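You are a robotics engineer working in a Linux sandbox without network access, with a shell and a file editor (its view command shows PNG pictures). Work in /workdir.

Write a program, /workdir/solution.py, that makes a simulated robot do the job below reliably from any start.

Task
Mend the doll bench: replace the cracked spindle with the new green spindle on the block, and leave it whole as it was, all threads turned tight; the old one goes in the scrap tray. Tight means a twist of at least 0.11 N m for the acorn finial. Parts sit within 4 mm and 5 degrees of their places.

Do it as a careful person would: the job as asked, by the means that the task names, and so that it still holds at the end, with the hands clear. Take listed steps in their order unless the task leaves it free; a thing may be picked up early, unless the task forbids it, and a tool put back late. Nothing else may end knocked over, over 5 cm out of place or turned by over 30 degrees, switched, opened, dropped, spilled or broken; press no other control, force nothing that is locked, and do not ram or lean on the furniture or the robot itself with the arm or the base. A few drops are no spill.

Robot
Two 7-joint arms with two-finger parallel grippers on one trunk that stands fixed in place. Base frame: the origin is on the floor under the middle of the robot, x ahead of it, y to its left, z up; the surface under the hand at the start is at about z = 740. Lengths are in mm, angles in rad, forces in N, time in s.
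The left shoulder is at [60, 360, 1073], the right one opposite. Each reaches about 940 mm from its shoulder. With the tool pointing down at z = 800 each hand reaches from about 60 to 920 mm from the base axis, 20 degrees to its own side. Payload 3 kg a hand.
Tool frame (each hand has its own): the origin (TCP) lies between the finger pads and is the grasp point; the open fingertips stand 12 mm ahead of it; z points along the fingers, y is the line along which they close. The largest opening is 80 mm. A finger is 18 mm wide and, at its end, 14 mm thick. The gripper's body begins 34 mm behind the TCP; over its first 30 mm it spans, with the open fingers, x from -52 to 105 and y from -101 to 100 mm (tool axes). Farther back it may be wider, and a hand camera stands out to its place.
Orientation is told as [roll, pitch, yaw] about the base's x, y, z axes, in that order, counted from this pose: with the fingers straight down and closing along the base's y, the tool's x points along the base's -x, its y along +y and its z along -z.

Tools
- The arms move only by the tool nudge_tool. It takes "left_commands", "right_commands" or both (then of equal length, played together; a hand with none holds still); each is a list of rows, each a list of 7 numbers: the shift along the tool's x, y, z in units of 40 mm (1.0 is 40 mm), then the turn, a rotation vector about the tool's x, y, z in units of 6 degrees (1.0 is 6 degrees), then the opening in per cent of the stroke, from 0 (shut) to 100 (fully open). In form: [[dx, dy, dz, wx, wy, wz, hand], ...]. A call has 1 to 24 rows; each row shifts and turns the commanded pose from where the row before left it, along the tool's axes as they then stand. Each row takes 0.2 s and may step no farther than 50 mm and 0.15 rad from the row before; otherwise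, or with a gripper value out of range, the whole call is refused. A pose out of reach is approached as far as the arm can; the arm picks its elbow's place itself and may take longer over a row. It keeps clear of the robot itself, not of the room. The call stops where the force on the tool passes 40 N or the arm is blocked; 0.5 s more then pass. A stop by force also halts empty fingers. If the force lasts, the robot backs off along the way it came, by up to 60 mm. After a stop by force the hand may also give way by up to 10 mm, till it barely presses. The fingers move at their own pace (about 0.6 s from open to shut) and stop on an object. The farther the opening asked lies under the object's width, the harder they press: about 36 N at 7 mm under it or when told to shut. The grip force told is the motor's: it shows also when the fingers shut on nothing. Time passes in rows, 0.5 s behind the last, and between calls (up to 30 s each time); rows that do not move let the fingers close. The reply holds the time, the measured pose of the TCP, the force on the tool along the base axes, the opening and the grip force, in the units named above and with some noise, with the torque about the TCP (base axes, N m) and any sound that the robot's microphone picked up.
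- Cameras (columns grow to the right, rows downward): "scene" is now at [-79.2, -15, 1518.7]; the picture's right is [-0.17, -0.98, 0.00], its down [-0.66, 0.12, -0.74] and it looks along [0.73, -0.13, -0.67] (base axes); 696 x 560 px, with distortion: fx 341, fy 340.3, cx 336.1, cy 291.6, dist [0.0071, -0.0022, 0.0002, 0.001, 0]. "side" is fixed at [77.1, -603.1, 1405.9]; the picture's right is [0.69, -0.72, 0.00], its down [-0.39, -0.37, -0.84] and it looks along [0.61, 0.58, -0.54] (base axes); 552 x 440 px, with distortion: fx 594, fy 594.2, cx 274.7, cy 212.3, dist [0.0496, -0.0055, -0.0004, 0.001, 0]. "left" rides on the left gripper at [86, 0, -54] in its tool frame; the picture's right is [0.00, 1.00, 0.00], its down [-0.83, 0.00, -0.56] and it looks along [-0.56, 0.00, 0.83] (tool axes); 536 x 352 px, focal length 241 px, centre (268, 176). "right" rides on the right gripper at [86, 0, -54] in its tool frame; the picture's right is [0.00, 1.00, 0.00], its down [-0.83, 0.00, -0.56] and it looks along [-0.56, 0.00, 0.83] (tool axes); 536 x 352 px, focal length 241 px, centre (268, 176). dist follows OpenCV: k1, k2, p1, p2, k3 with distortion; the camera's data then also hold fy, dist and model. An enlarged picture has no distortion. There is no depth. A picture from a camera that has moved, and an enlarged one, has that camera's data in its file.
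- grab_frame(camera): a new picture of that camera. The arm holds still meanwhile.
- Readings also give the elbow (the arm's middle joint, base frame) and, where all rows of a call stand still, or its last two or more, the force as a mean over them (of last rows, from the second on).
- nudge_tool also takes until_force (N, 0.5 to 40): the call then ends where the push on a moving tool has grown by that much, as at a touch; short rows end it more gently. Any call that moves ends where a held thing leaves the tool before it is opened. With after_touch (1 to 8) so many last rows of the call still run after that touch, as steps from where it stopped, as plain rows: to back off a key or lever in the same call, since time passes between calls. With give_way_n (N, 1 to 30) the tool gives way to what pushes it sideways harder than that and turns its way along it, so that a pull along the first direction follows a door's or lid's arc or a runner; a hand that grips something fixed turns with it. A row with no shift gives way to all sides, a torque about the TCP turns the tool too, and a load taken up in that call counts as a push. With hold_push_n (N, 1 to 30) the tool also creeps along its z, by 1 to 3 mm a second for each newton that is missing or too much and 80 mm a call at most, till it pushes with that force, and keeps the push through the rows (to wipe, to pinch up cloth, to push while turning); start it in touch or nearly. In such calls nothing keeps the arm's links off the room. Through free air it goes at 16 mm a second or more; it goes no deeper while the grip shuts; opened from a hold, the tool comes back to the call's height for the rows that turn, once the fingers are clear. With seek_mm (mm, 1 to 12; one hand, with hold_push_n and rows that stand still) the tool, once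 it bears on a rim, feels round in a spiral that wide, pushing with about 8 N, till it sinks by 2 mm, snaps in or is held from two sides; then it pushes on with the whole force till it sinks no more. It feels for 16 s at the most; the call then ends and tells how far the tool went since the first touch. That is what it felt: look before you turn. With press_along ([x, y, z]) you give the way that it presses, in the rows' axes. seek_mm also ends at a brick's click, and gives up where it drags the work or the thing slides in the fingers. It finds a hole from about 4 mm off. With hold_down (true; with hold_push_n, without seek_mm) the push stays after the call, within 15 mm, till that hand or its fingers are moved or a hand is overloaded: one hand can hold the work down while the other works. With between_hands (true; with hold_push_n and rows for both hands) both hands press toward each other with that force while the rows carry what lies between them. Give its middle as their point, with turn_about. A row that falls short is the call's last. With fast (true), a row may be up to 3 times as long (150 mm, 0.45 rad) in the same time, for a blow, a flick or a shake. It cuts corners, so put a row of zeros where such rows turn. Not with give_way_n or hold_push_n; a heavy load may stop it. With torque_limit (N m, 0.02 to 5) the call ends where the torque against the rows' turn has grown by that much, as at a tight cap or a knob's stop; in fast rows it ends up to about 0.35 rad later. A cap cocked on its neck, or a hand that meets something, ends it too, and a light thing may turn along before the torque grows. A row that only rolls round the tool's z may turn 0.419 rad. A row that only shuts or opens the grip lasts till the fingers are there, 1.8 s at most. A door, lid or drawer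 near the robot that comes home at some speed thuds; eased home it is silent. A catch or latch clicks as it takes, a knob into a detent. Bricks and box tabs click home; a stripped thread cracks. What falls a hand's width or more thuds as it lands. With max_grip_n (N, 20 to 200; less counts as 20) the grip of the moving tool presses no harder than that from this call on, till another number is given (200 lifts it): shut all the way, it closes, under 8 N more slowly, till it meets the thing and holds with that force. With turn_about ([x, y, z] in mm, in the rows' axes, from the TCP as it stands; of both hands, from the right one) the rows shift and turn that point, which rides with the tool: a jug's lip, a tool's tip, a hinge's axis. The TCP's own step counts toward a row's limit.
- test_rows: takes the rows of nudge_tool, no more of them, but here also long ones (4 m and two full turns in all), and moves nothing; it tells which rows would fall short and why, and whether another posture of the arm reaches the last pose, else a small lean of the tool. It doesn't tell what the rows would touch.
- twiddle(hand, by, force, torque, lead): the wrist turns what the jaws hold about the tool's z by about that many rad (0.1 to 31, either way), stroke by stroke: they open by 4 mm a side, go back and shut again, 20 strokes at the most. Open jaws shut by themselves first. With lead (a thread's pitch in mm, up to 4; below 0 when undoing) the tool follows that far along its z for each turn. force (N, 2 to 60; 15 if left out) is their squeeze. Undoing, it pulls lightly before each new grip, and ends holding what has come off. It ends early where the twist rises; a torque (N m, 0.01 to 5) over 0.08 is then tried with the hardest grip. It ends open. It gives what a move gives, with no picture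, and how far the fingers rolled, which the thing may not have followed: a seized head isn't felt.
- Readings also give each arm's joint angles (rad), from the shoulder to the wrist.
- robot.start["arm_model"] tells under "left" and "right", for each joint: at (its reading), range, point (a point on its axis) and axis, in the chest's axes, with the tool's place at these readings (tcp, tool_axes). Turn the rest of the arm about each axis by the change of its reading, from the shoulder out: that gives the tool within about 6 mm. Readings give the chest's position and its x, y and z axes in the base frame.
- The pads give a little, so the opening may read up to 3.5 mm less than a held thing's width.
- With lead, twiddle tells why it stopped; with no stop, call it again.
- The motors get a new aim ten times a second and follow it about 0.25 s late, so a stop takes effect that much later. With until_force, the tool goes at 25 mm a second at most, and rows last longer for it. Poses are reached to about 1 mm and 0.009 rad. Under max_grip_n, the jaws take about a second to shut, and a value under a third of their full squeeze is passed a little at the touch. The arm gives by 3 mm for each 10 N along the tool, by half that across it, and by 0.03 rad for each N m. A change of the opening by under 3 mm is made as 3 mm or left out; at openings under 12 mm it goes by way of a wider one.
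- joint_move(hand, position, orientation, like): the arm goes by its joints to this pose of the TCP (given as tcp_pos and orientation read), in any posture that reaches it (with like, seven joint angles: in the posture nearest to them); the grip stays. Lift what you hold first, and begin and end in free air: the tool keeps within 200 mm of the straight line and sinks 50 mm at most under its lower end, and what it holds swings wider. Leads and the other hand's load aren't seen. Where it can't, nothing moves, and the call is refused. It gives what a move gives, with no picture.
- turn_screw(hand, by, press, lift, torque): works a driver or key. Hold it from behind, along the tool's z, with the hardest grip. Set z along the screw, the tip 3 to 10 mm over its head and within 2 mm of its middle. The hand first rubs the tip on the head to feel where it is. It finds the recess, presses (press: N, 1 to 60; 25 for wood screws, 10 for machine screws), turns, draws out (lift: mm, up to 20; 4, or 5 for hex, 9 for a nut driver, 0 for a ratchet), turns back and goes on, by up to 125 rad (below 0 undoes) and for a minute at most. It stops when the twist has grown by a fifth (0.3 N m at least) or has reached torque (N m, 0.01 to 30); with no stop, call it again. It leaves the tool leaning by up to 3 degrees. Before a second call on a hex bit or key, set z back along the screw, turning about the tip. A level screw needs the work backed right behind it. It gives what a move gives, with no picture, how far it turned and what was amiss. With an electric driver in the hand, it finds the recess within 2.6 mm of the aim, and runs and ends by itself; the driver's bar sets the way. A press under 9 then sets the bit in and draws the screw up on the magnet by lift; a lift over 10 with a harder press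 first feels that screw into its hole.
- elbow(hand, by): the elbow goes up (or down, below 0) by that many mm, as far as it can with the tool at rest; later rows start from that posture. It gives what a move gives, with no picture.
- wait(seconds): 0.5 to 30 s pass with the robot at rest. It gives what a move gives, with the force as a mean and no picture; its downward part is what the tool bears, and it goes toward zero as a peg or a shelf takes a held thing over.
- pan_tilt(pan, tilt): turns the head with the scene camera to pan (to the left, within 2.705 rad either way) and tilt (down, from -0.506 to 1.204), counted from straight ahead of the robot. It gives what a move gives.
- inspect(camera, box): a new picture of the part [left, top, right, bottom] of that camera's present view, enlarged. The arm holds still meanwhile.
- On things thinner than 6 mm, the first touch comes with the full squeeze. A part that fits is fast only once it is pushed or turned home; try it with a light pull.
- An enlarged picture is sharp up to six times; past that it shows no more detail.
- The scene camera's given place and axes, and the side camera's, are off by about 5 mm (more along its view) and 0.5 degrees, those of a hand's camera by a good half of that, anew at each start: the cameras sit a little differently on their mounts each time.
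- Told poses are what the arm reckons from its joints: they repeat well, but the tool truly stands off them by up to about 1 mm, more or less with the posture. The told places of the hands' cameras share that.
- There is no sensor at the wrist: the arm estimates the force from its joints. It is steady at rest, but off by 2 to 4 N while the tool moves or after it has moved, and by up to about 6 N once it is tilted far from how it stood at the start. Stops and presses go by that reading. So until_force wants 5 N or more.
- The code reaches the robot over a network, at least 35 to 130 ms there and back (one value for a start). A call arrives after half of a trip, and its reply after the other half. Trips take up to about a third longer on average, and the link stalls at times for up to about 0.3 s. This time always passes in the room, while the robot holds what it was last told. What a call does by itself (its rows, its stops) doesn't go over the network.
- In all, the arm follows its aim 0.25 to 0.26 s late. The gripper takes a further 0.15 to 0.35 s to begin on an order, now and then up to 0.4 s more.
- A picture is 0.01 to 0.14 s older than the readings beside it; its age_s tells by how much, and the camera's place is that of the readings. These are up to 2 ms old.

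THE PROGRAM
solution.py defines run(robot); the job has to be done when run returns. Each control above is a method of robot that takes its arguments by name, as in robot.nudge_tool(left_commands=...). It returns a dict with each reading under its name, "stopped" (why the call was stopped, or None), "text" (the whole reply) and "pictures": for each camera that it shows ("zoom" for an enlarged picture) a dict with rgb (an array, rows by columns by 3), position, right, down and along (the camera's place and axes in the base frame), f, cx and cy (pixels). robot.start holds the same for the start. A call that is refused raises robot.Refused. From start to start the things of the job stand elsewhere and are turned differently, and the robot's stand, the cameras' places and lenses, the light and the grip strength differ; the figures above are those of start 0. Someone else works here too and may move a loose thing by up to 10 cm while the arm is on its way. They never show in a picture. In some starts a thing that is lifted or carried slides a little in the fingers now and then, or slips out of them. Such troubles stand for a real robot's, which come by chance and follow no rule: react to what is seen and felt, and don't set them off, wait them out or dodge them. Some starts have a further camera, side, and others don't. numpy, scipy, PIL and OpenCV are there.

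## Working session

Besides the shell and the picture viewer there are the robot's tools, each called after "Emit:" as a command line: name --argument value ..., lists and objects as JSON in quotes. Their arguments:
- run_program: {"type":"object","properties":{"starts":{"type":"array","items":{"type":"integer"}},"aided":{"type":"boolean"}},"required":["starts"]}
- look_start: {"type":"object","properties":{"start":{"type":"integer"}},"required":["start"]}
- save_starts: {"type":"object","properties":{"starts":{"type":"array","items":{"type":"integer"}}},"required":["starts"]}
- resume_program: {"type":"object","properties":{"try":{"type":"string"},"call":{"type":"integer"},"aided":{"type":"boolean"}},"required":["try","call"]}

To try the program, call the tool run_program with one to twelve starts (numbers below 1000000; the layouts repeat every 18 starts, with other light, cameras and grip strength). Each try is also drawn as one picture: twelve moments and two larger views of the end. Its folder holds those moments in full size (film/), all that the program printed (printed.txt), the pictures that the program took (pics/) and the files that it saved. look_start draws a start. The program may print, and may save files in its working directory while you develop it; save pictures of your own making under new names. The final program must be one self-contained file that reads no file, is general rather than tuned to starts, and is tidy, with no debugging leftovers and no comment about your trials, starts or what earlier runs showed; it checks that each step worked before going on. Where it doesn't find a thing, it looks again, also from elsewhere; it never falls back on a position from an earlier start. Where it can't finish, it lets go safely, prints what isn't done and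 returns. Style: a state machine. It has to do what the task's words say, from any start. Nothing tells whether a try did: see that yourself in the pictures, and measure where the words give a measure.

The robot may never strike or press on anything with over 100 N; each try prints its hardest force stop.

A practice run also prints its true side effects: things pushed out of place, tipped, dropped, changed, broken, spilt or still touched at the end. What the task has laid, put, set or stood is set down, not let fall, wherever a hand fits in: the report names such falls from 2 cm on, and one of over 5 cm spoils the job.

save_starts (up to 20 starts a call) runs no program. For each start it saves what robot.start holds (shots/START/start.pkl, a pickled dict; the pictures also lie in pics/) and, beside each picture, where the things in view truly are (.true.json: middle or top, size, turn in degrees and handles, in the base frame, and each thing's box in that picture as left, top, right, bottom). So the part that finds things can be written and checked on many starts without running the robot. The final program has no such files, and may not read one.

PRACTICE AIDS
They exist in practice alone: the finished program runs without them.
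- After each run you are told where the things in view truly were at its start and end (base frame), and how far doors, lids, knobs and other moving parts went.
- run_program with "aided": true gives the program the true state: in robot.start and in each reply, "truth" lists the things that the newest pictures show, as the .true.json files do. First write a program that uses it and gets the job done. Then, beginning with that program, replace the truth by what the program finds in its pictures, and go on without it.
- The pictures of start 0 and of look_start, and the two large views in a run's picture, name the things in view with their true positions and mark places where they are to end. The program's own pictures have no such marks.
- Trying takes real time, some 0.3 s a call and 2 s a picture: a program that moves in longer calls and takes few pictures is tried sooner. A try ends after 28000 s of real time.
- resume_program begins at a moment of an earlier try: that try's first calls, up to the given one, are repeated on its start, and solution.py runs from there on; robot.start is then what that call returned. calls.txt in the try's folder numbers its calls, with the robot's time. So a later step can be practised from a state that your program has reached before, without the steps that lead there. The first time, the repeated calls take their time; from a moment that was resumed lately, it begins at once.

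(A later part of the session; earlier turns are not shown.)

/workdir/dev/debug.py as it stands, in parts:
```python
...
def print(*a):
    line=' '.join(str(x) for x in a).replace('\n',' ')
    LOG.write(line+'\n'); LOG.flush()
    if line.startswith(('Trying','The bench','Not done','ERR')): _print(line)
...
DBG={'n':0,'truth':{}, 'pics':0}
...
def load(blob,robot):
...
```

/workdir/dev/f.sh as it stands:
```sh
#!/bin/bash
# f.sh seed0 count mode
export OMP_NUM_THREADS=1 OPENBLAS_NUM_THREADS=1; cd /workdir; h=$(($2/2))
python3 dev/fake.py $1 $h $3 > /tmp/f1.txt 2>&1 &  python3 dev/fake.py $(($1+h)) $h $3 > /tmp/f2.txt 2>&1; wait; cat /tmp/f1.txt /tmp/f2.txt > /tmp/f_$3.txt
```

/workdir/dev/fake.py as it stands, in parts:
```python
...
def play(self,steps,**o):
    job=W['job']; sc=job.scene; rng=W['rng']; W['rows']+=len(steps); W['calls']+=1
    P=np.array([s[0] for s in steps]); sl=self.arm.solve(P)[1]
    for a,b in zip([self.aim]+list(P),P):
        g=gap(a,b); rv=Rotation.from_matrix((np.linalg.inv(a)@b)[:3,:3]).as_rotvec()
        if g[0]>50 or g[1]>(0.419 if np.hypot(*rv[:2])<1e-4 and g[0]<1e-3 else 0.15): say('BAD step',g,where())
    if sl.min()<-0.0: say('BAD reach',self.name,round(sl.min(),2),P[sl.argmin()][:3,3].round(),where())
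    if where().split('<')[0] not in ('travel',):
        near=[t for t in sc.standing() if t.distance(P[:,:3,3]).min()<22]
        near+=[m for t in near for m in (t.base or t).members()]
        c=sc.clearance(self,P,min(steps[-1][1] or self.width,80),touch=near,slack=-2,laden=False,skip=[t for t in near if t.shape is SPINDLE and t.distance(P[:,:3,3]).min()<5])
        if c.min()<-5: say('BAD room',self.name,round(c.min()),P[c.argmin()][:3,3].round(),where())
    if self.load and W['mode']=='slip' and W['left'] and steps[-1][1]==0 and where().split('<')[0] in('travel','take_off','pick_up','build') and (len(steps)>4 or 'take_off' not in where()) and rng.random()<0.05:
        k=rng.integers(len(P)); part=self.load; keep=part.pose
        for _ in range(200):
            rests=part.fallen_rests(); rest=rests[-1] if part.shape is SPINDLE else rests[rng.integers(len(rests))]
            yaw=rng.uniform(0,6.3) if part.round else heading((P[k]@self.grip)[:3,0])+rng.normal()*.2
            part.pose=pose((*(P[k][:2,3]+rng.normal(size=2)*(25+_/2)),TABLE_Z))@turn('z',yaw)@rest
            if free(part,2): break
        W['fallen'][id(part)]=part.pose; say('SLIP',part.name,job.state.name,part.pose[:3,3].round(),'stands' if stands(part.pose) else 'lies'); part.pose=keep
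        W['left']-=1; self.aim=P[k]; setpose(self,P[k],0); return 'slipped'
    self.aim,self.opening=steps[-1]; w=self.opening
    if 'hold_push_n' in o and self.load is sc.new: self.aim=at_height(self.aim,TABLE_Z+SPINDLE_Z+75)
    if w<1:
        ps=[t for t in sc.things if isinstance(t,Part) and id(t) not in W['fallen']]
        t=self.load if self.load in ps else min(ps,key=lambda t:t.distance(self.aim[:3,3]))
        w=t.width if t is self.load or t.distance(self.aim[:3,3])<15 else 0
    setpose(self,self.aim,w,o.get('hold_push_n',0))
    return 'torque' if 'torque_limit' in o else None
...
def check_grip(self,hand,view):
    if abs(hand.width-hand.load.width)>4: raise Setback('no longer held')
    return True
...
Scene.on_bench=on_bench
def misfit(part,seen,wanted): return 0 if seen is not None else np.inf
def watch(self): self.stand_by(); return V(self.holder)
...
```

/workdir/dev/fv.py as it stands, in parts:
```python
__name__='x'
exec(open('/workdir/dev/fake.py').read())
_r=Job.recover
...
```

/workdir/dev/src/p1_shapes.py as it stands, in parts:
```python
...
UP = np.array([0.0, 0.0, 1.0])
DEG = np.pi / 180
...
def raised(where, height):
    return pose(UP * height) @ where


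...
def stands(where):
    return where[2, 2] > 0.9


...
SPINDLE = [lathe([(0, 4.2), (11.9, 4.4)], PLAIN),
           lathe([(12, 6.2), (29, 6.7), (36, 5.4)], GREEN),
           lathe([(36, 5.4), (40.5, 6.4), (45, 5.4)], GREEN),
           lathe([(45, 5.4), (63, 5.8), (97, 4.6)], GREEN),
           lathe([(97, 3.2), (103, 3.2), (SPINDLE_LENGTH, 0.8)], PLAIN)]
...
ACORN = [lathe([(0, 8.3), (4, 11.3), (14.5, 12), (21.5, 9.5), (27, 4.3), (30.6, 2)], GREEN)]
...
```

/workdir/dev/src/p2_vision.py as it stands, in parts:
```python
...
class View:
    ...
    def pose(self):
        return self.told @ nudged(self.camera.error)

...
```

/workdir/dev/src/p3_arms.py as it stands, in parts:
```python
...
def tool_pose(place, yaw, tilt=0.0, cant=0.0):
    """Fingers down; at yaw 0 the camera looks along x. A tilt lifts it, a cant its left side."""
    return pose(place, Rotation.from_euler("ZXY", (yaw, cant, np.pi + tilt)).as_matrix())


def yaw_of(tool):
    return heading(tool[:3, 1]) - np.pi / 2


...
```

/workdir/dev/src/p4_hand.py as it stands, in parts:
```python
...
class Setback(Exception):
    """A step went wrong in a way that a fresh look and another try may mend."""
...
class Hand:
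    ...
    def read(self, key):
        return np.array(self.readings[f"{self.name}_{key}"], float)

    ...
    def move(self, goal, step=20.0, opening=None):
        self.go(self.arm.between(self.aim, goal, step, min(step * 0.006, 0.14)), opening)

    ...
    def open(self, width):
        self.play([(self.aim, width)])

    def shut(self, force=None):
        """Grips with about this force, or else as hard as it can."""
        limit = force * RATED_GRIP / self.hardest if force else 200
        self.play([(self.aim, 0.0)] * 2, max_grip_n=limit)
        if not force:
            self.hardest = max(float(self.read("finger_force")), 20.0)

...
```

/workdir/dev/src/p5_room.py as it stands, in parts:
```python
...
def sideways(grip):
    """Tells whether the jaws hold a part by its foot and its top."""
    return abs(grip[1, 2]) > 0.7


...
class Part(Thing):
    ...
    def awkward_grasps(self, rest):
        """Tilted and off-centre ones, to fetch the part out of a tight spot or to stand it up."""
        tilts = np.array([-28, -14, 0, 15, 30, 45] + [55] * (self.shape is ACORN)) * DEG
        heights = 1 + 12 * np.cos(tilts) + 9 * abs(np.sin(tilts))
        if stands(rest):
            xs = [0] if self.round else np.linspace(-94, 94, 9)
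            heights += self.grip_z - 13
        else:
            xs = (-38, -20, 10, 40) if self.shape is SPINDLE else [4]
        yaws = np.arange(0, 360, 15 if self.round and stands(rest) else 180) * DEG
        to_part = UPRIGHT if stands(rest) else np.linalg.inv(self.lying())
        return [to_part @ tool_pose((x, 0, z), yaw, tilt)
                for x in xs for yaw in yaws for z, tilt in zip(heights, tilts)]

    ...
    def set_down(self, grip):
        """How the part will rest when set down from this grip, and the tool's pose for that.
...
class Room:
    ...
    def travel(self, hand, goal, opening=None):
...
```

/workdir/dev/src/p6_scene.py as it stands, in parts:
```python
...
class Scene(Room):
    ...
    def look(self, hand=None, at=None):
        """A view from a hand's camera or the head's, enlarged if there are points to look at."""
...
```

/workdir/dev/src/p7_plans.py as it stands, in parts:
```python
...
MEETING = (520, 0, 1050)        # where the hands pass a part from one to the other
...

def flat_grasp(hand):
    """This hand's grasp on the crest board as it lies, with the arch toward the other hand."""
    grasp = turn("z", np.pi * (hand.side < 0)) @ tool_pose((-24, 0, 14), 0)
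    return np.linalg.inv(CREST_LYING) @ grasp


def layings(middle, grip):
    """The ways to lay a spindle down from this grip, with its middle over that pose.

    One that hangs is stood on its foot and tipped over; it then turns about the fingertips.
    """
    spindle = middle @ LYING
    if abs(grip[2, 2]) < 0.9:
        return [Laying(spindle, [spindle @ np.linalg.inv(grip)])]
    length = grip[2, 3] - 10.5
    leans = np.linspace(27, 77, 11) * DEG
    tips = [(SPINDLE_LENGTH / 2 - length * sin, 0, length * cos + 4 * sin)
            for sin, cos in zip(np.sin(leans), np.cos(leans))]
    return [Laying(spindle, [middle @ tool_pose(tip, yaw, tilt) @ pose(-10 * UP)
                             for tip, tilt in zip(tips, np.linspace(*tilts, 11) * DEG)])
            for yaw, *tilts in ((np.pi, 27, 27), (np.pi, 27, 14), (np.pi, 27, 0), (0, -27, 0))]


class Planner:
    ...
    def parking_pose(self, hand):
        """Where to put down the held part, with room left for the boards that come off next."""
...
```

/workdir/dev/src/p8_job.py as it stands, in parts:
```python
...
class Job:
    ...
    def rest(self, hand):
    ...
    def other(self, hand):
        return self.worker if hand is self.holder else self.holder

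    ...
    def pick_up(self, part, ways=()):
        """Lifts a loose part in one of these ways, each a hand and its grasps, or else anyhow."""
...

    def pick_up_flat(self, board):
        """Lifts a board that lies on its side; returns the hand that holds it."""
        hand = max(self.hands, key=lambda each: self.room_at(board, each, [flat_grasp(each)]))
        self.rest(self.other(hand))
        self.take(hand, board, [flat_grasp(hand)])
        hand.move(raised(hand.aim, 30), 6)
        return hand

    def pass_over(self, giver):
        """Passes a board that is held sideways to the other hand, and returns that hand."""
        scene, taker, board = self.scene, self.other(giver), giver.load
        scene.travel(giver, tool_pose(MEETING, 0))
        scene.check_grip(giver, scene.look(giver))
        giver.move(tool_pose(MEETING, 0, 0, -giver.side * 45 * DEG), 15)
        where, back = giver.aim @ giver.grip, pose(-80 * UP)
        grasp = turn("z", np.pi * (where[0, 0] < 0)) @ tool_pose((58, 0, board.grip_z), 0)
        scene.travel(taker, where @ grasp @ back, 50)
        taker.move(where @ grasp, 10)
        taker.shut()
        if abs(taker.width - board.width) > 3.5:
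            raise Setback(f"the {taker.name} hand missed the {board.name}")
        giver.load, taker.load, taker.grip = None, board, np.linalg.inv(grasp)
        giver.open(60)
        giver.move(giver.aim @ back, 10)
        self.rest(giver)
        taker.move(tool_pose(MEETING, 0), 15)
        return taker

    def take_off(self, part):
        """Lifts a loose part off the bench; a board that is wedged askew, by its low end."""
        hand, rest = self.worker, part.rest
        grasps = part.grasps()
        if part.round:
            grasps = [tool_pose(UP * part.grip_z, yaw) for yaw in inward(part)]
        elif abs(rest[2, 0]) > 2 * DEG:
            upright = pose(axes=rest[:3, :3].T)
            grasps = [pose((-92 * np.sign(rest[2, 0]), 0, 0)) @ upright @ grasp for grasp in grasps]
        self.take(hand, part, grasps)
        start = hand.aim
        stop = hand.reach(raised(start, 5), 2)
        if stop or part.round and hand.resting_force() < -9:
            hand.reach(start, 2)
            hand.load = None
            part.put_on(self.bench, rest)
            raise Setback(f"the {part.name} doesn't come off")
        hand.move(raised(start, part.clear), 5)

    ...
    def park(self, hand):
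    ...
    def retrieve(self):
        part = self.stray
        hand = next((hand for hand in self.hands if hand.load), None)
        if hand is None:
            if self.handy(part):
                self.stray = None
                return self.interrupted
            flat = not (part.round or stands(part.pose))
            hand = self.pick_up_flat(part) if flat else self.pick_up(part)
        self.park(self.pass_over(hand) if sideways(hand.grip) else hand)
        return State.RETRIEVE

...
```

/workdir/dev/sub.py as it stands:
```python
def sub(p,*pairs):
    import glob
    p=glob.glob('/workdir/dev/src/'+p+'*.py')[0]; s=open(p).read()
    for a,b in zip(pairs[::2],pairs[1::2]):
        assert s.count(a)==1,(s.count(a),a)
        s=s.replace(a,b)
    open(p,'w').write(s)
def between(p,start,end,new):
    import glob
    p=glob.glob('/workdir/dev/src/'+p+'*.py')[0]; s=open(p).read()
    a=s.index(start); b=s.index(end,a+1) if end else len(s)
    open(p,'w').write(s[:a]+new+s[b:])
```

```bash
cd /workdir && cat dev/drop.py; cat dev/build.py; ls runs | tail -30; cat runs/054*/printed.txt | head -30
```

```text
_travel=Room.travel
def travel(self,hand,goal,opening=None):
    key=hand.load and (hand.load.name.split()[0],DBG['job'].state.name.lower())
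    d=next((d for d in DROPS if d[:2]==key),None)
    if not d: return _travel(self,hand,goal,opening)
    DROPS.remove(d); way=self.way(hand,goal,opening)
    path=sum((hand.arm.between(a,b,30,0.14) for a,b in zip(way,way[1:]) if max(gap(a,b))>0.01),[])
    k=max(1,int(len(path)*d[2])); path+=path[-1:]*8
    hand.play([(p,0.0) for p in path[:k]]+[(p,hand.load.width+10) for p in path[k:k+d[3]]]+[(path[k+d[3]-1],hand.load.width+10)]*3); hand.shut()
    print('ODD forced drop',key,hand.pose[:3,3]); raise Setback('dropped')
Room.travel=travel
def EXPERIMENT(job):
    DBG['job']=job; job.run()
"""build.py [final] [stop=state] [resume=run:call] [exp=file]"""
import sys,glob,base64
src=''.join(open(f).read() for f in sorted(glob.glob('/workdir/dev/src/p*.py')))
a=dict((x.split('=')+[''])[:2] for x in sys.argv[1:])
if 'final' not in a:
    src+='\nSTOP_AT=%r\nRESUME=None\nEXPERIMENT=None\n'%a.get('stop')
    src+='MAXREC=%s\n'%a.get('rec',99)
    if 'resume' in a:
        run,n=a['resume'].split(':'); src+='RESUME=(%d,%r)\n'%(int(n),base64.b64encode(open(f'/workdir/runs/{run}/s{int(n):04d}.bin','rb').read()).decode())
    src+=open('/workdir/dev/debug.py').read()
    if 'exp' in a: src+=open(a['exp']).read()
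open('/workdir/solution.py','w').write(src)
compile(src,'solution.py','exec')
043_start1016
044_start1016
045_start1021
045_start1022
045_start1023
045_start1024
046_start1016
047_start1016
048_start1016
049_start1016
050_start1016
051_start1025
051_start1026
051_start1027
051_start1028
052_start1026
053_start1026
054_start1026
055_start1026
056_start1026
057_start1026
058_start1026
063_start1029
063_start1031
063_start1033
063_start1039
064_start1029
064_start1039
064_start2000
064_start2068
Trying to fit the new spindle, the rail, the crest board and the finials: the jaws closed to 0.0 mm on the rail.
Trying to fit the new spindle, the rail, the crest board and the finials: dropped.
Trying to take back a part that doesn't sit right: the rail isn't in its place.
Trying to fit the new spindle, the rail, the crest board and the finials: dropped.
Trying to fit the new spindle, the rail, the crest board and the finials: the crest board doesn't go into its place.
Trying to fit the new spindle, the rail, the crest board and the finials: the crest board doesn't go into its place.
Trying to fit the new spindle, the rail, the crest board and the finials: the crest board doesn't go into its place.
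Trying to fit the new spindle, the rail, the crest board and the finials: the crest board doesn't go into its place.
Trying to fit the new spindle, the rail, the crest board and the finials: the bench isn't where it was.
Trying to fit the new spindle, the rail, the crest board and the finials: there is no room to fit the crest board.
Trying to shift the bench to where there is room: the right hand can't get at the rail.
Trying to fit the new spindle, the rail, the crest board and the finials: the right hand was stopped: stopped in row 7 (right hand): the force on the tool passed its limit at 40 N (the readings are from after the stop); the commanded pose is now the measured one.
Trying to fit the new spindle, the rail, the crest board and the finials: the jaws closed to 23.5 mm on the crest board.
Trying to fit the new spindle, the rail, the crest board and the finials: the jaws closed to 20.5 mm on the crest board.
Trying to fit the new spindle, the rail, the crest board and the finials: the jaws closed to 25.3 mm on the crest board.
Trying to fit the new spindle, the rail, the crest board and the finials: the jaws closed to 24.0 mm on the crest board.
```

```bash
cd /workdir && python3 - <<'E'
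exec(open('dev/sub.py').read())
between('p7','def flat_grasp(hand):','def layings(middle, grip):','')
between('p8','    def pick_up_flat(self, board):','    def take_off(self, part):','''    def pass_over(self, giver):
        """Passes a board that is held sideways to the other hand, and returns that hand."""
        scene, taker, board = self.scene, self.other(giver), giver.load
        scene.travel(giver, tool_pose(MEETING, 0))
        scene.check_grip(giver, scene.look(giver))
        cant, back = -giver.side * 45 * DEG, pose(-80 * UP)
        giver.move(tool_pose(MEETING, 0, np.arctan(giver.grip[2, 0] / giver.grip[0, 0]), cant), 15)
        where, held = giver.aim @ giver.grip, np.linalg.inv(giver.grip)[0, 3]
        grasp = tool_pose((held - 82 * np.sign(held), 0, board.grip_z), np.pi * (where[0, 0] < 0))
        scene.travel(taker, where @ grasp @ back, 50)
        taker.move(where @ grasp, 10)
        taker.shut()
        if abs(taker.width - board.width) > 3.5:
            raise Setback(f"the {taker.name} hand missed the {board.name}")
        giver.load, taker.load, taker.grip = None, board, np.linalg.inv(grasp)
        giver.open(60)
        giver.move(giver.aim @ back, 10)
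        self.rest(giver)
        taker.move(tool_pose(MEETING, 0), 15)
        return taker

''')
sub('p8','''            flat = not (part.round or stands(part.pose))
            hand = self.pick_up_flat(part) if flat else self.pick_up(part)
        self.park(self.pass_over(hand) if sideways(hand.grip) else hand)
''','''            ways = [(each, [grasp for grasp in part.awkward_grasps(part.pose)
                            if passable(each, np.linalg.inv(grasp))]) for each in self.hands]
            hand = self.pick_up(part, [(each, grasps) for each, grasps in ways if grasps])
        self.park(self.pass_over(hand) if passable(hand, hand.grip) else hand)
''','''def misfit(part''','''def passable(hand, grip):
    """Tells whether this hand would hold a part sideways, with its top toward the other hand."""
    return sideways(grip) and hand.side * grip[1, 2] < 0


def misfit(part''')
sub('p5','''            xs = (-38, -20, 10, 40) if self.shape is SPINDLE else [4]
''','''            xs = [4] if self.shape is ACORN else (-38, -20, 10, 40) if self.round else (-22, 22)
''')
s=open('dev/fake.py').read()
s=s.replace("        t=self.load if self.load in ps else min","        for o_ in job.hands:\n            if o_ is not self and o_.load: o_.load.pose=o_.aim@o_.grip\n        t=self.load if self.load in ps else min")
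open('dev/fake.py','w').write(s)
E
grep -n "def layings" -B6 dev/src/p7_plans.py | head -20; awk 'length>100' dev/src/*.py; for s in 102 126 132; do timeout 300 python3 dev/fake.py $s 1 slip; done
```

```text
23-    """The holder's way onto this spot of the seat: back and high, back, over it, on it."""
24-    x, y = spot
25-    return [bench @ tool_pose((x, y, SEAT_Z + z), np.pi / 2, HOLD_TILT)
26-            for y, z in ((-140, 130), (-100, 30), (y, 30), (y, 15.5))]
27-
28-
29:def layings(middle, grip):
102 L12 OK 13s rows2818 home1/0 SLIP crest board BUILD [ 533. -497.  749.] lies ; !! the right hand was stopped: slipped.
126 L0 OK 16s rows3032 home1/0 SLIP crest board BUILD [ 672. -375.  749.] lies ; !! the right hand was stopped: slipped. ; !! the right hand can't get at the crest board.
132 L6 OK 15s rows2991 home0/0 SLIP crest board TAKE_APART [ 602. -383.  749.] lies ; !! the right hand was stopped: slipped. ; !! neither hand can get at the crest board.
```

```bash
cd /workdir && grep '^==' runs/064_start2068/log.txt; ls runs/064_start2068/*.bin; cat dev/debug.py | head -90
```

```text
== survey after call 0 t=0.0 cpu=0
== study after call 5 t=4.0 cpu=5
== turn_bench after call 16 t=26.1 cpu=6
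== take_apart after call 27 t=45.1 cpu=7
== take_apart after call 80 t=176.3 cpu=9
== take_apart after call 121 t=281.8 cpu=11
== take_apart after call 136 t=304.2 cpu=12
== take_apart after call 151 t=326.9 cpu=13
== pull after call 151 t=326.9 cpu=13
== scrap after call 170 t=354.8 cpu=13
== scrap after call 191 t=384.8 cpu=13
== build after call 191 t=384.8 cpu=13
== check_fit after call 218 t=423.4 cpu=14
== build after call 220 t=423.4 cpu=14
== check_fit after call 244 t=453.4 cpu=15
== build after call 246 t=453.4 cpu=15
== check_fit after call 268 t=480.1 cpu=16
== build after call 270 t=480.1 cpu=16
== check_fit after call 289 t=507.3 cpu=16
== build after call 291 t=507.3 cpu=17
== retrieve after call 291 t=507.3 cpu=17
== recover after call 309 t=534.1 cpu=18
== retrieve after call 327 t=553.2 cpu=19
== recover after call 348 t=587.7 cpu=20
== retrieve after call 368 t=608.4 cpu=21
== recover after call 399 t=651.8 cpu=22
== retrieve after call 419 t=675.3 cpu=23
== build after call 419 t=675.3 cpu=23
== check_fit after call 438 t=701.0 cpu=23
== build after call 440 t=701.0 cpu=23
== tighten after call 440 t=701.0 cpu=23
== inspect after call 535 t=945.9 cpu=25
== turn_back after call 545 t=955.7 cpu=25
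== leave after call 562 t=981.1 cpu=26
runs/064_start2068/s0000.bin
runs/064_start2068/s0005.bin
runs/064_start2068/s0016.bin
runs/064_start2068/s0027.bin
runs/064_start2068/s0080.bin
runs/064_start2068/s0121.bin
runs/064_start2068/s0136.bin
runs/064_start2068/s0151.bin
runs/064_start2068/s0170.bin
runs/064_start2068/s0191.bin
runs/064_start2068/s0218.bin
runs/064_start2068/s0220.bin
runs/064_start2068/s0244.bin
runs/064_start2068/s0246.bin
runs/064_start2068/s0268.bin
runs/064_start2068/s0270.bin
runs/064_start2068/s0289.bin
runs/064_start2068/s0291.bin
runs/064_start2068/s0309.bin
runs/064_start2068/s0327.bin
runs/064_start2068/s0348.bin
runs/064_start2068/s0368.bin
runs/064_start2068/s0399.bin
runs/064_start2068/s0419.bin
runs/064_start2068/s0438.bin
runs/064_start2068/s0440.bin
runs/064_start2068/s0535.bin
runs/064_start2068/s0545.bin
runs/064_start2068/s0562.bin


# ---- development wrapper
import pickle, time, traceback, base64, zlib
LOG=open('log.txt','w')
_print=print
def print(*a):
    line=' '.join(str(x) for x in a).replace('\n',' ')
    LOG.write(line+'\n'); LOG.flush()
    if line.startswith(('Trying','The bench','Not done','ERR')): _print(line)
np.set_printoptions(suppress=True,precision=2,linewidth=200)
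DBG={'n':0,'truth':{}, 'pics':0}
def truth_bench():
    th=DBG.get('last') or []
    s=[t for t in th if t['name']=='doll bench seat']
    if not s: return None
    s=s[0]; T=pose(s['centre'])@turn('z',s['yaw']*DEG)@pose((0,32.5,-101))
    A=[(0,-32.5)];B=[s['centre'][:2]]
    for t in th:
        if 'centre' not in t or t is s: continue
        l=apply(np.linalg.inv(T),t['centre'])
        if abs(l[1])<3 and 110<l[2]<216 and t['tilt']<2:
            xs=np.array([-88,-51,-17,0,17,51,88]); x=xs[np.argmin(abs(xs-l[0]))]
            if abs(x-l[0])<2.5 and ('spindle' not in t['name'] or 'rail' in t['name'] or abs(l[2]-117)<2): A.append((x,0));B.append(t['centre'][:2])
    A=np.array(A,float);B=np.array(B,float); a=A-A.mean(0); b=B-B.mean(0)
    num=(a[:,0]*b[:,1]-a[:,1]*b[:,0]).sum()+57.3**2*np.sin(s['yaw']*DEG); den=(a*b).sum()+57.3**2*np.cos(s['yaw']*DEG)
    R=turn('z',np.arctan2(num,den))
    return pose((*(B.mean(0)-R[:2,:2]@A.mean(0)),740))@R
def short(t): return f"{t['name'][:12]} {[int(x) for x in t['centre']]} {t['yaw']:.0f}/{t['tilt']}".replace(', ',',')
_call=Hand.call
def call(self,control,/,**k):
    r=_call(self,control,**k); DBG['n']+=1
    if r.get('truth') and control in('grab_frame','inspect'): DBG['last']=r['truth']
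    if control not in('grab_frame','inspect'):
        L=self.readings;h=self.name
        extra=[l[:260] for l in r['text'].split('\n') if not l.startswith(('left_','right_','chest','head','time_s','right joints','left joints','stopped','stops so far'))]
        rows=k.get(h+'_commands',[])
        print(f"  {DBG['n']} {control[:5]} {h[0]} t{L['time_s']:.0f} n{len(rows)} {L[h+'_tcp_pos']} e{np.round((self.pose-self.aim)[:3,3],1).tolist()} y{yaw_of(self.pose)/DEG:.1f} t{tilt_of(self.pose)/DEG:.1f} F{L[h+'_wrist_force']} Tz{L[h+'_wrist_torque'][2]} w{L[h+'_gripper_width']} g{L[h+'_finger_force']} q{np.round(L[h+'_joint angles'],2).tolist()} {r['stopped'] or ''} {extra or ''}".replace(', ',','))
    return r
Hand.call=call
_view=Scene.view_of
def view_of(self,camera,picture,hand):
    v=_view(self,camera,picture,hand); DBG['pics']+=1
    rec=dict(picture=dict(picture,rgb=cv2.imencode('.png',picture['rgb'])[1]),hand=hand and hand.name,truth=DBG.get('last'),error=v.camera.error.copy(),
        fingers=hand and (hand.width,hand.pose),balls=[b for o in self.hands if o is not hand for b in zip(*o.balls_now())],
        loads=[(h.load and self.things.index(h.load),h.grip,None,h.pose) for h in self.hands],
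        things=[(t.name,t.pose,getattr(t,'base',None) and self.things.index(t.base),getattr(t,'rest',None)) for t in self.things])
    pickle.dump(rec,open(f"v{DBG['n']:04d}.pkl",'wb'))
    print(f"  {DBG['n']} view {hand and hand.name}")
    for t in self.things:
        if t.pose is None or not DBG.get('last') or not self.map: continue
        h=next((h for h in self.hands if h.load is t),None)
        P=h.pose@h.grip if h else t.pose
        c=apply(P,(0,-32.5,101) if t is self.bench else (28,0,12) if t is self.stand else (t.boxes[:,0].min(0)+t.boxes[:,1].max(0))/2)
        key={'bench':'seat','tray':'scrap tray','block':'block','rail':'rail','crest board':'crest','finial':'acorn','cracked spindle':'cracked'}.get(t.name)
        if t is self.new: key='green spindle'
        if key is None: continue
        ts=[x for x in DBG['last'] if 'centre' in x and key in x['name']]
        if len(ts)<{'acorn':2,'green spindle':4}.get(key,1): continue
        x=min(ts,key=lambda x:np.linalg.norm(c-x['centre'])); d=np.linalg.norm(c-x['centre'])
        if d>7 and DBG.get(('odd',id(t)))!=x['centre']: DBG['odd',id(t)]=x['centre']; print(f"    ODD {t.name} held={bool(h)} believed {c.round()} truth {short(x)}")
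    return v
Scene.view_of=view_of
_fit=fit
def fit(shape,start,views,play,others=(),reach=12,calibrate=()):
    r=_fit(shape,start,views,play,others,reach,calibrate); DBG['fit']=r; return r
_track=Scene.track
def track(self,thing,views,*a,**k):
    before=thing.pose; ok=_track(self,thing,views,*a,**k); r=DBG['fit']
    d=np.linalg.inv(before)@thing.pose
    msg=f"    track {thing.name} ok={ok} s{r.support:.2f} n{r.count} at {thing.pose[:3,3]} moved {d[:3,3]} {heading(d[:3,0])/DEG:.2f}"
    if thing is self.bench:
        T=truth_bench()
        if T is not None: e=np.linalg.inv(T)@thing.pose; msg+=f" ERR {e[:2,3]} {heading(e[:3,0])/DEG:.2f}"
    elif DBG.get('last'):
        c=apply(thing.pose,(thing.boxes[:,0].min(0)+thing.boxes[:,1].max(0))/2)
        t=min((t for t in DBG['last'] if 'centre' in t),key=lambda t:np.linalg.norm(c-t['centre']),default=None)
        if t: msg+=f" ERR {c-t['centre']} {short(t)}"
    print(msg); return ok
Scene.track=track
_grip=Scene.check_grip
def check_grip(self,hand,view):
    part=hand.load; g=hand.grip; ok=_grip(self,hand,view); r=DBG['fit']; d=np.linalg.inv(hand.pose)@r.pose
    msg=f"    grip {part.name} {view.camera.name} s{r.support:.2f} n{r.count} shift {d[:3,3]} pitch {d[0,2]/DEG:.1f} foot {(d@g-g)[:3,3]} used={g is not hand.grip}"
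    if DBG.get('last'):
        c=apply(hand.pose@hand.grip,(part.boxes[:,0].min(0)+part.boxes[:,1].max(0))/2)
        t=min((t for t in DBG['last'] if 'centre' in t),key=lambda t:np.linalg.norm(c-t['centre']),default=None)
        if t: msg+=f" ERR {hand.pose[:3,:3].T@(c-t['centre'])} tilt {t['tilt']}"
    print(msg); return ok
Scene.check_grip=check_grip
```

```bash
cd /workdir && time dev/f.sh 0 18 none && cut -c1-220 /tmp/f_none.txt
```

```text
0 L0 OK 12s rows2495 home0/0 
1 L1 OK 13s rows2569 home0/0 
2 L2 OK 14s rows2603 home0/0 
3 L3 OK 15s rows2445 home1/0 
4 L4 OK 15s rows2577 home1/0 
5 L5 OK 14s rows2556 home0/0 
6 L6 OK 13s rows2530 home0/0 
7 L7 OK 13s rows2461 home1/0 
8 L8 OK 14s rows2476 home0/0 
9 L9 OK 13s rows2580 home1/0 
10 L10 OK 12s rows2451 home0/0 
11 L11 OK 12s rows2530 home0/0 
12 L12 OK 13s rows2516 home0/0 
13 L13 OK 18s rows2699 home1/0 
14 L14 OK 14s rows2527 home0/0 
15 L15 OK 18s rows2496 home1/0 
16 L16 OK 14s rows2442 home1/0 
17 L17 OK 16s rows2555 home0/0 
real	2m16.052s
user	4m12.415s
sys	0m3.036s
```

```bash
cd /workdir && sed -n 90,140p dev/debug.py; cat > dev/x8.py <<'E'

DROPS=[('new','build',0.25,2)]
_park=Job.park
def park(self,hand):
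    if hand.load is self.scene.crest and not DBG.get('laid'):
        DBG['laid']=1
        where=self.plan.parking_pose(hand); tool=where@hand.load.set_down(hand.grip)[1]
        self.scene.travel(hand,raised(tool,70))
        hand.move(tool_pose(tool[:3,3]+UP*62,yaw_of(tool),0,40*DEG*np.sign((tool[:3,3]-self.bench.pose[:3,3])@tool[:3,1])*-1),15)
        hand.open(70); hand.move(raised(tool,90)); hand.shut()
        print('ODD forced drop crest'); raise Setback('dropped')
    return _park(self,hand)
Job.park=park
E
cat dev/drop.py >> dev/x8.py; python3 dev/build.py resume=064_start2068:121 exp=dev/x8.py stop=tighten rec=8
```

```text
Scene.check_grip=check_grip
_misfit=misfit
def misfit(part,rest,wanted):
    x=_misfit(part,rest,wanted)
    print(f"    misfit {part.name} {x:.1f} "+('' if rest is None else f"{(rest-wanted)[:3,3]} {rest[2,0]/DEG:.1f}")); return x
_search=Scene.search
def search(self,thing,*a,**k):
    ok=_search(self,thing,*a,**k); print(f"    search {thing.name} ok={ok} s{DBG.get('found')} {thing.pose[:3,3] if ok else ''}"); return ok
Scene.search=search
_sf=Scene.search_fallen
def search_fallen(self,thing,*a,**k):
    DBG['all']=[]; t0=time.process_time(); ok=_sf(self,thing,*a,**k); print(f"    fallen {thing.name} ok={ok} {DBG['all']} {thing.pose[:3,3]} up {thing.pose[:3,2]} cpu {time.process_time()-t0:.1f}"); return ok
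Scene.search_fallen=search_fallen
_ss=Scene.search_seat
def search_seat(self,thing,*a,**k):
    ok=_ss(self,thing,*a,**k); print(f"    fallen-seat {thing.name} ok={ok} {thing.pose[:3,3]} up {thing.pose[:3,2]}"); return ok
Scene.search_seat=search_seat
_find=find
def find(*a,**k):
    r=_find(*a,**k); DBG['found']=round(max([x.support for x in r]+[0]),2); DBG.setdefault('all',[]).append(int(100*DBG['found'])); return r
def dump(job):
    r=job.hands[0].robot; v=job.views; job.views=[]; rd=job.hands[0].readings
    for h in job.hands: h.robot=None; h.readings=None
    fl=job.failures; job.failures=None
    def plain(o):
        if isinstance(o,(Job,Hand,Arm,Camera,Thing,Room,TableMap,Planner)):
            if id(o) in memo: return ('ref',memo[id(o)])
            memo[id(o)]=len(memo); n=memo[id(o)]
            return ('obj',n,type(o).__name__,{k:plain(x) for k,x in o.__dict__.items() if k not in('distances','shape','boxes','skin')})
        if isinstance(o,State): return ('state',o.name)
        if isinstance(o,list): return ('list',[plain(x) for x in o])
        return ('val',o)
    memo={}
    data=plain(job)
    for h in job.hands: h.robot=r; h.readings=rd
    job.views=v; job.failures=fl
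    return zlib.compress(pickle.dumps(data))
def load(blob,robot):
    memo={}
    def build(d):
        if d[0]=='ref': return memo[d[1]]
        if d[0]=='state': return State[{'CHECK':'LEAVE'}.get(d[1],d[1])]
        if d[0]=='list': return [build(x) for x in d[1]]
        if d[0]=='val': return d[1]
        o=object.__new__(globals()[d[2]]); memo[d[1]]=o
        for k,x in d[3].items(): setattr(o,k,build(x))
        if isinstance(o,Thing):
            o.shape={'bench':FRAME,'tray':TRAY,'block':STAND,'rail':RAIL,'crest board':CREST,'finial':ACORN}.get(o.name,SPINDLE); o.boxes,o.skin=bounds(o.shape),skin(o.shape)
        if isinstance(o,TableMap):
            o.walls=o.spots[:,1].min()-5,o.spots[:,1].max()+5
            o.distances=(ndimage.distance_transform_edt(np.arange(o.SHAPE[2])*o.CELL>=o.heights[...,None])-0.5)*o.CELL
```

Emit:
resume_program --try "064_start2068" --call 121 --aided true

```text
start 2068: the program ran to its end; ended at 865 s after 408 calls; force stops 0; side effects: none; picture: runs/065_start2068/film.png
truly, at the start (base frame, mm): doll bench seat middle [799.0, -245.0, 841.0], turned -106.0 degrees; green spindle middle [845.0, -205.0, 857.0], turned -106.0 degrees; green spindle middle [835.0, -237.0, 857.0], turned -106.0 degrees; green spindle middle [524.0, -326.0, 806.0], turned -94.0 degrees; green spindle middle [817.0, -303.0, 857.0], turned -106.0 degrees; spindle rail middle [831.0, -254.0, 907.0], turned -106.0 degrees; yellow crest board middle [831.0, -254.0, 933.0], turned -106.0 degrees; acorn finial middle [854.0, -169.0, 946.0], turned -106.0 degrees; acorn finial middle [807.0, -338.0, 946.0], turned -106.0 degrees; cracked spindle middle [826.0, -270.0, 857.0], turned -106.0 degrees; doll scrap top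 [591.0, 26.0, 744.0], turned 151.0 degrees; block middle [522.0, -354.0, 752.0], turned -94.0 degrees; scrap tray middle [591.0, 26.0, 756.0], turned 151.0 degrees
truly, at the end (base frame, mm): doll bench seat middle [681.0, -142.0, 841.0], turned -178.0 degrees; green spindle middle [732.0, -173.0, 857.0], turned -178.0 degrees; green spindle middle [698.0, -174.0, 857.0], turned -178.0 degrees; green spindle middle [664.0, -175.0, 857.0], turned 35.0 degrees; green spindle middle [630.0, -176.0, 857.0], turned -178.0 degrees; spindle rail middle [682.0, -175.0, 907.0], turned -178.0 degrees; yellow crest board middle [682.0, -175.0, 933.0], turned -178.0 degrees; acorn finial middle [769.0, -172.0, 952.0], turned -63.0 degrees; acorn finial middle [594.0, -177.0, 952.0], turned -39.0 degrees; cracked spindle middle [591.0, 27.0, 750.0], turned -122.0 degrees; doll scrap top [594.0, 24.0, 744.0], turned 151.0 degrees; scrap tray middle [594.0, 24.0, 756.0], turned 151.0 degrees; leaflet middle [1016.0, -99.0, 873.0], turned -90.0 degrees; block middle [522.0, -354.0, 752.0], turned -94.0 degrees
truly, parts that move: kit box inner wall turns from 90 (shut) to 0 (open) degrees: -0 at the start, -0 to -0 on the way, -0 at the end
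Trying to take off the finials, the crest board and the rail: dropped.
Trying to fit the new spindle, the rail, the crest board and the finials: dropped.
Trying to fit the new spindle, the rail, the crest board and the finials: the right hand was stopped: stopped in row 7 (right hand): the arm was blocked (forearm on something outside); the commanded pose is now the measured one.
Trying to fit the new spindle, the rail, the crest board and the finials: the right hand was stopped: stopped in row 7 (right hand): the arm was blocked (forearm on something outside); the commanded pose is now the measured one.
Trying to fit the new spindle, the rail, the crest board and the finials: the right hand was stopped: stopped in row 7 (right hand): the arm was blocked (forearm on something outside); the commanded pose is now the measured one.
Trying to fit the new spindle, the rail, the crest board and the finials: the right hand was stopped: stopped in row 7 (right hand): the arm was blocked (forearm on something outside); the commanded pose is now the measured one.
```

```bash
cd /workdir; grep -E '^==|^Trying|ODD|fallen' runs/065_start2068/log.txt | cut -c1-200
```

```text
== take_apart after call 121 t=281.8 cpu=1
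ODD forced drop crest
Trying to take off the finials, the crest board and the rail: dropped.
== recover after call 132 t=305.4 cpu=3
    ODD crest board held=False believed [ 680. -480.  760.] truth yellow crest [684,-420,749] 177/90
    fallen crest board ok=True [40, 88, 0, 0] [ 682.49 -440.77  749.  ] up [0.06 1.   0.  ] cpu 0.7
== retrieve after call 157 t=335.3 cpu=5
== retrieve after call 192 t=399.8 cpu=10
== take_apart after call 192 t=399.8 cpu=10
== take_apart after call 219 t=438.5 cpu=11
== pull after call 219 t=438.5 cpu=11
== scrap after call 238 t=466.5 cpu=12
== scrap after call 262 t=499.6 cpu=12
== build after call 262 t=499.6 cpu=12
ODD forced drop ('new', 'build') [ 523.5 -324.5  990.6]
Trying to fit the new spindle, the rail, the crest board and the finials: dropped.
== recover after call 277 t=523.6 cpu=13
    ODD new spindle held=False believed [ 524. -324.  794.] truth green spindl [596,-346,746] 174/92
    fallen new spindle ok=True [23, 73, 0, 0] [ 600.79 -293.98  747.6 ] up [-0.11 -0.99 -0.03] cpu 0.4
== retrieve after call 296 t=548.4 cpu=14
== retrieve after call 339 t=607.7 cpu=16
== build after call 339 t=607.7 cpu=16
== check_fit after call 367 t=644.5 cpu=16
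== build after call 369 t=644.5 cpu=17
== check_fit after call 394 t=675.4 cpu=17
== build after call 396 t=675.4 cpu=18
== check_fit after call 433 t=731.7 cpu=19
== build after call 435 t=731.7 cpu=19
== check_fit after call 454 t=757.3 cpu=20
== build after call 456 t=757.3 cpu=20
Trying to fit the new spindle, the rail, the crest board and the finials: the right hand was stopped: stopped in row 7 (right hand): the arm was blocked (forearm on something outside); the commanded p
== recover after call 459 t=763.0 cpu=20
== build after call 469 t=778.3 cpu=21
Trying to fit the new spindle, the rail, the crest board and the finials: the right hand was stopped: stopped in row 7 (right hand): the arm was blocked (forearm on something outside); the commanded p
== recover after call 472 t=785.3 cpu=21
== build after call 481 t=795.6 cpu=22
Trying to fit the new spindle, the rail, the crest board and the finials: the right hand was stopped: stopped in row 7 (right hand): the arm was blocked (forearm on something outside); the commanded p
== recover after call 485 t=803.6 cpu=22
== build after call 493 t=813.3 cpu=22
Trying to fit the new spindle, the rail, the crest board and the finials: the right hand was stopped: stopped in row 7 (right hand): the arm was blocked (forearm on something outside); the commanded p
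== recover after call 496 t=820.4 cpu=23
== build after call 504 t=829.9 cpu=23
== check_fit after call 527 t=864.4 cpu=24
== build after call 529 t=864.4 cpu=24
== tighten after call 529 t=864.4 cpu=24
```

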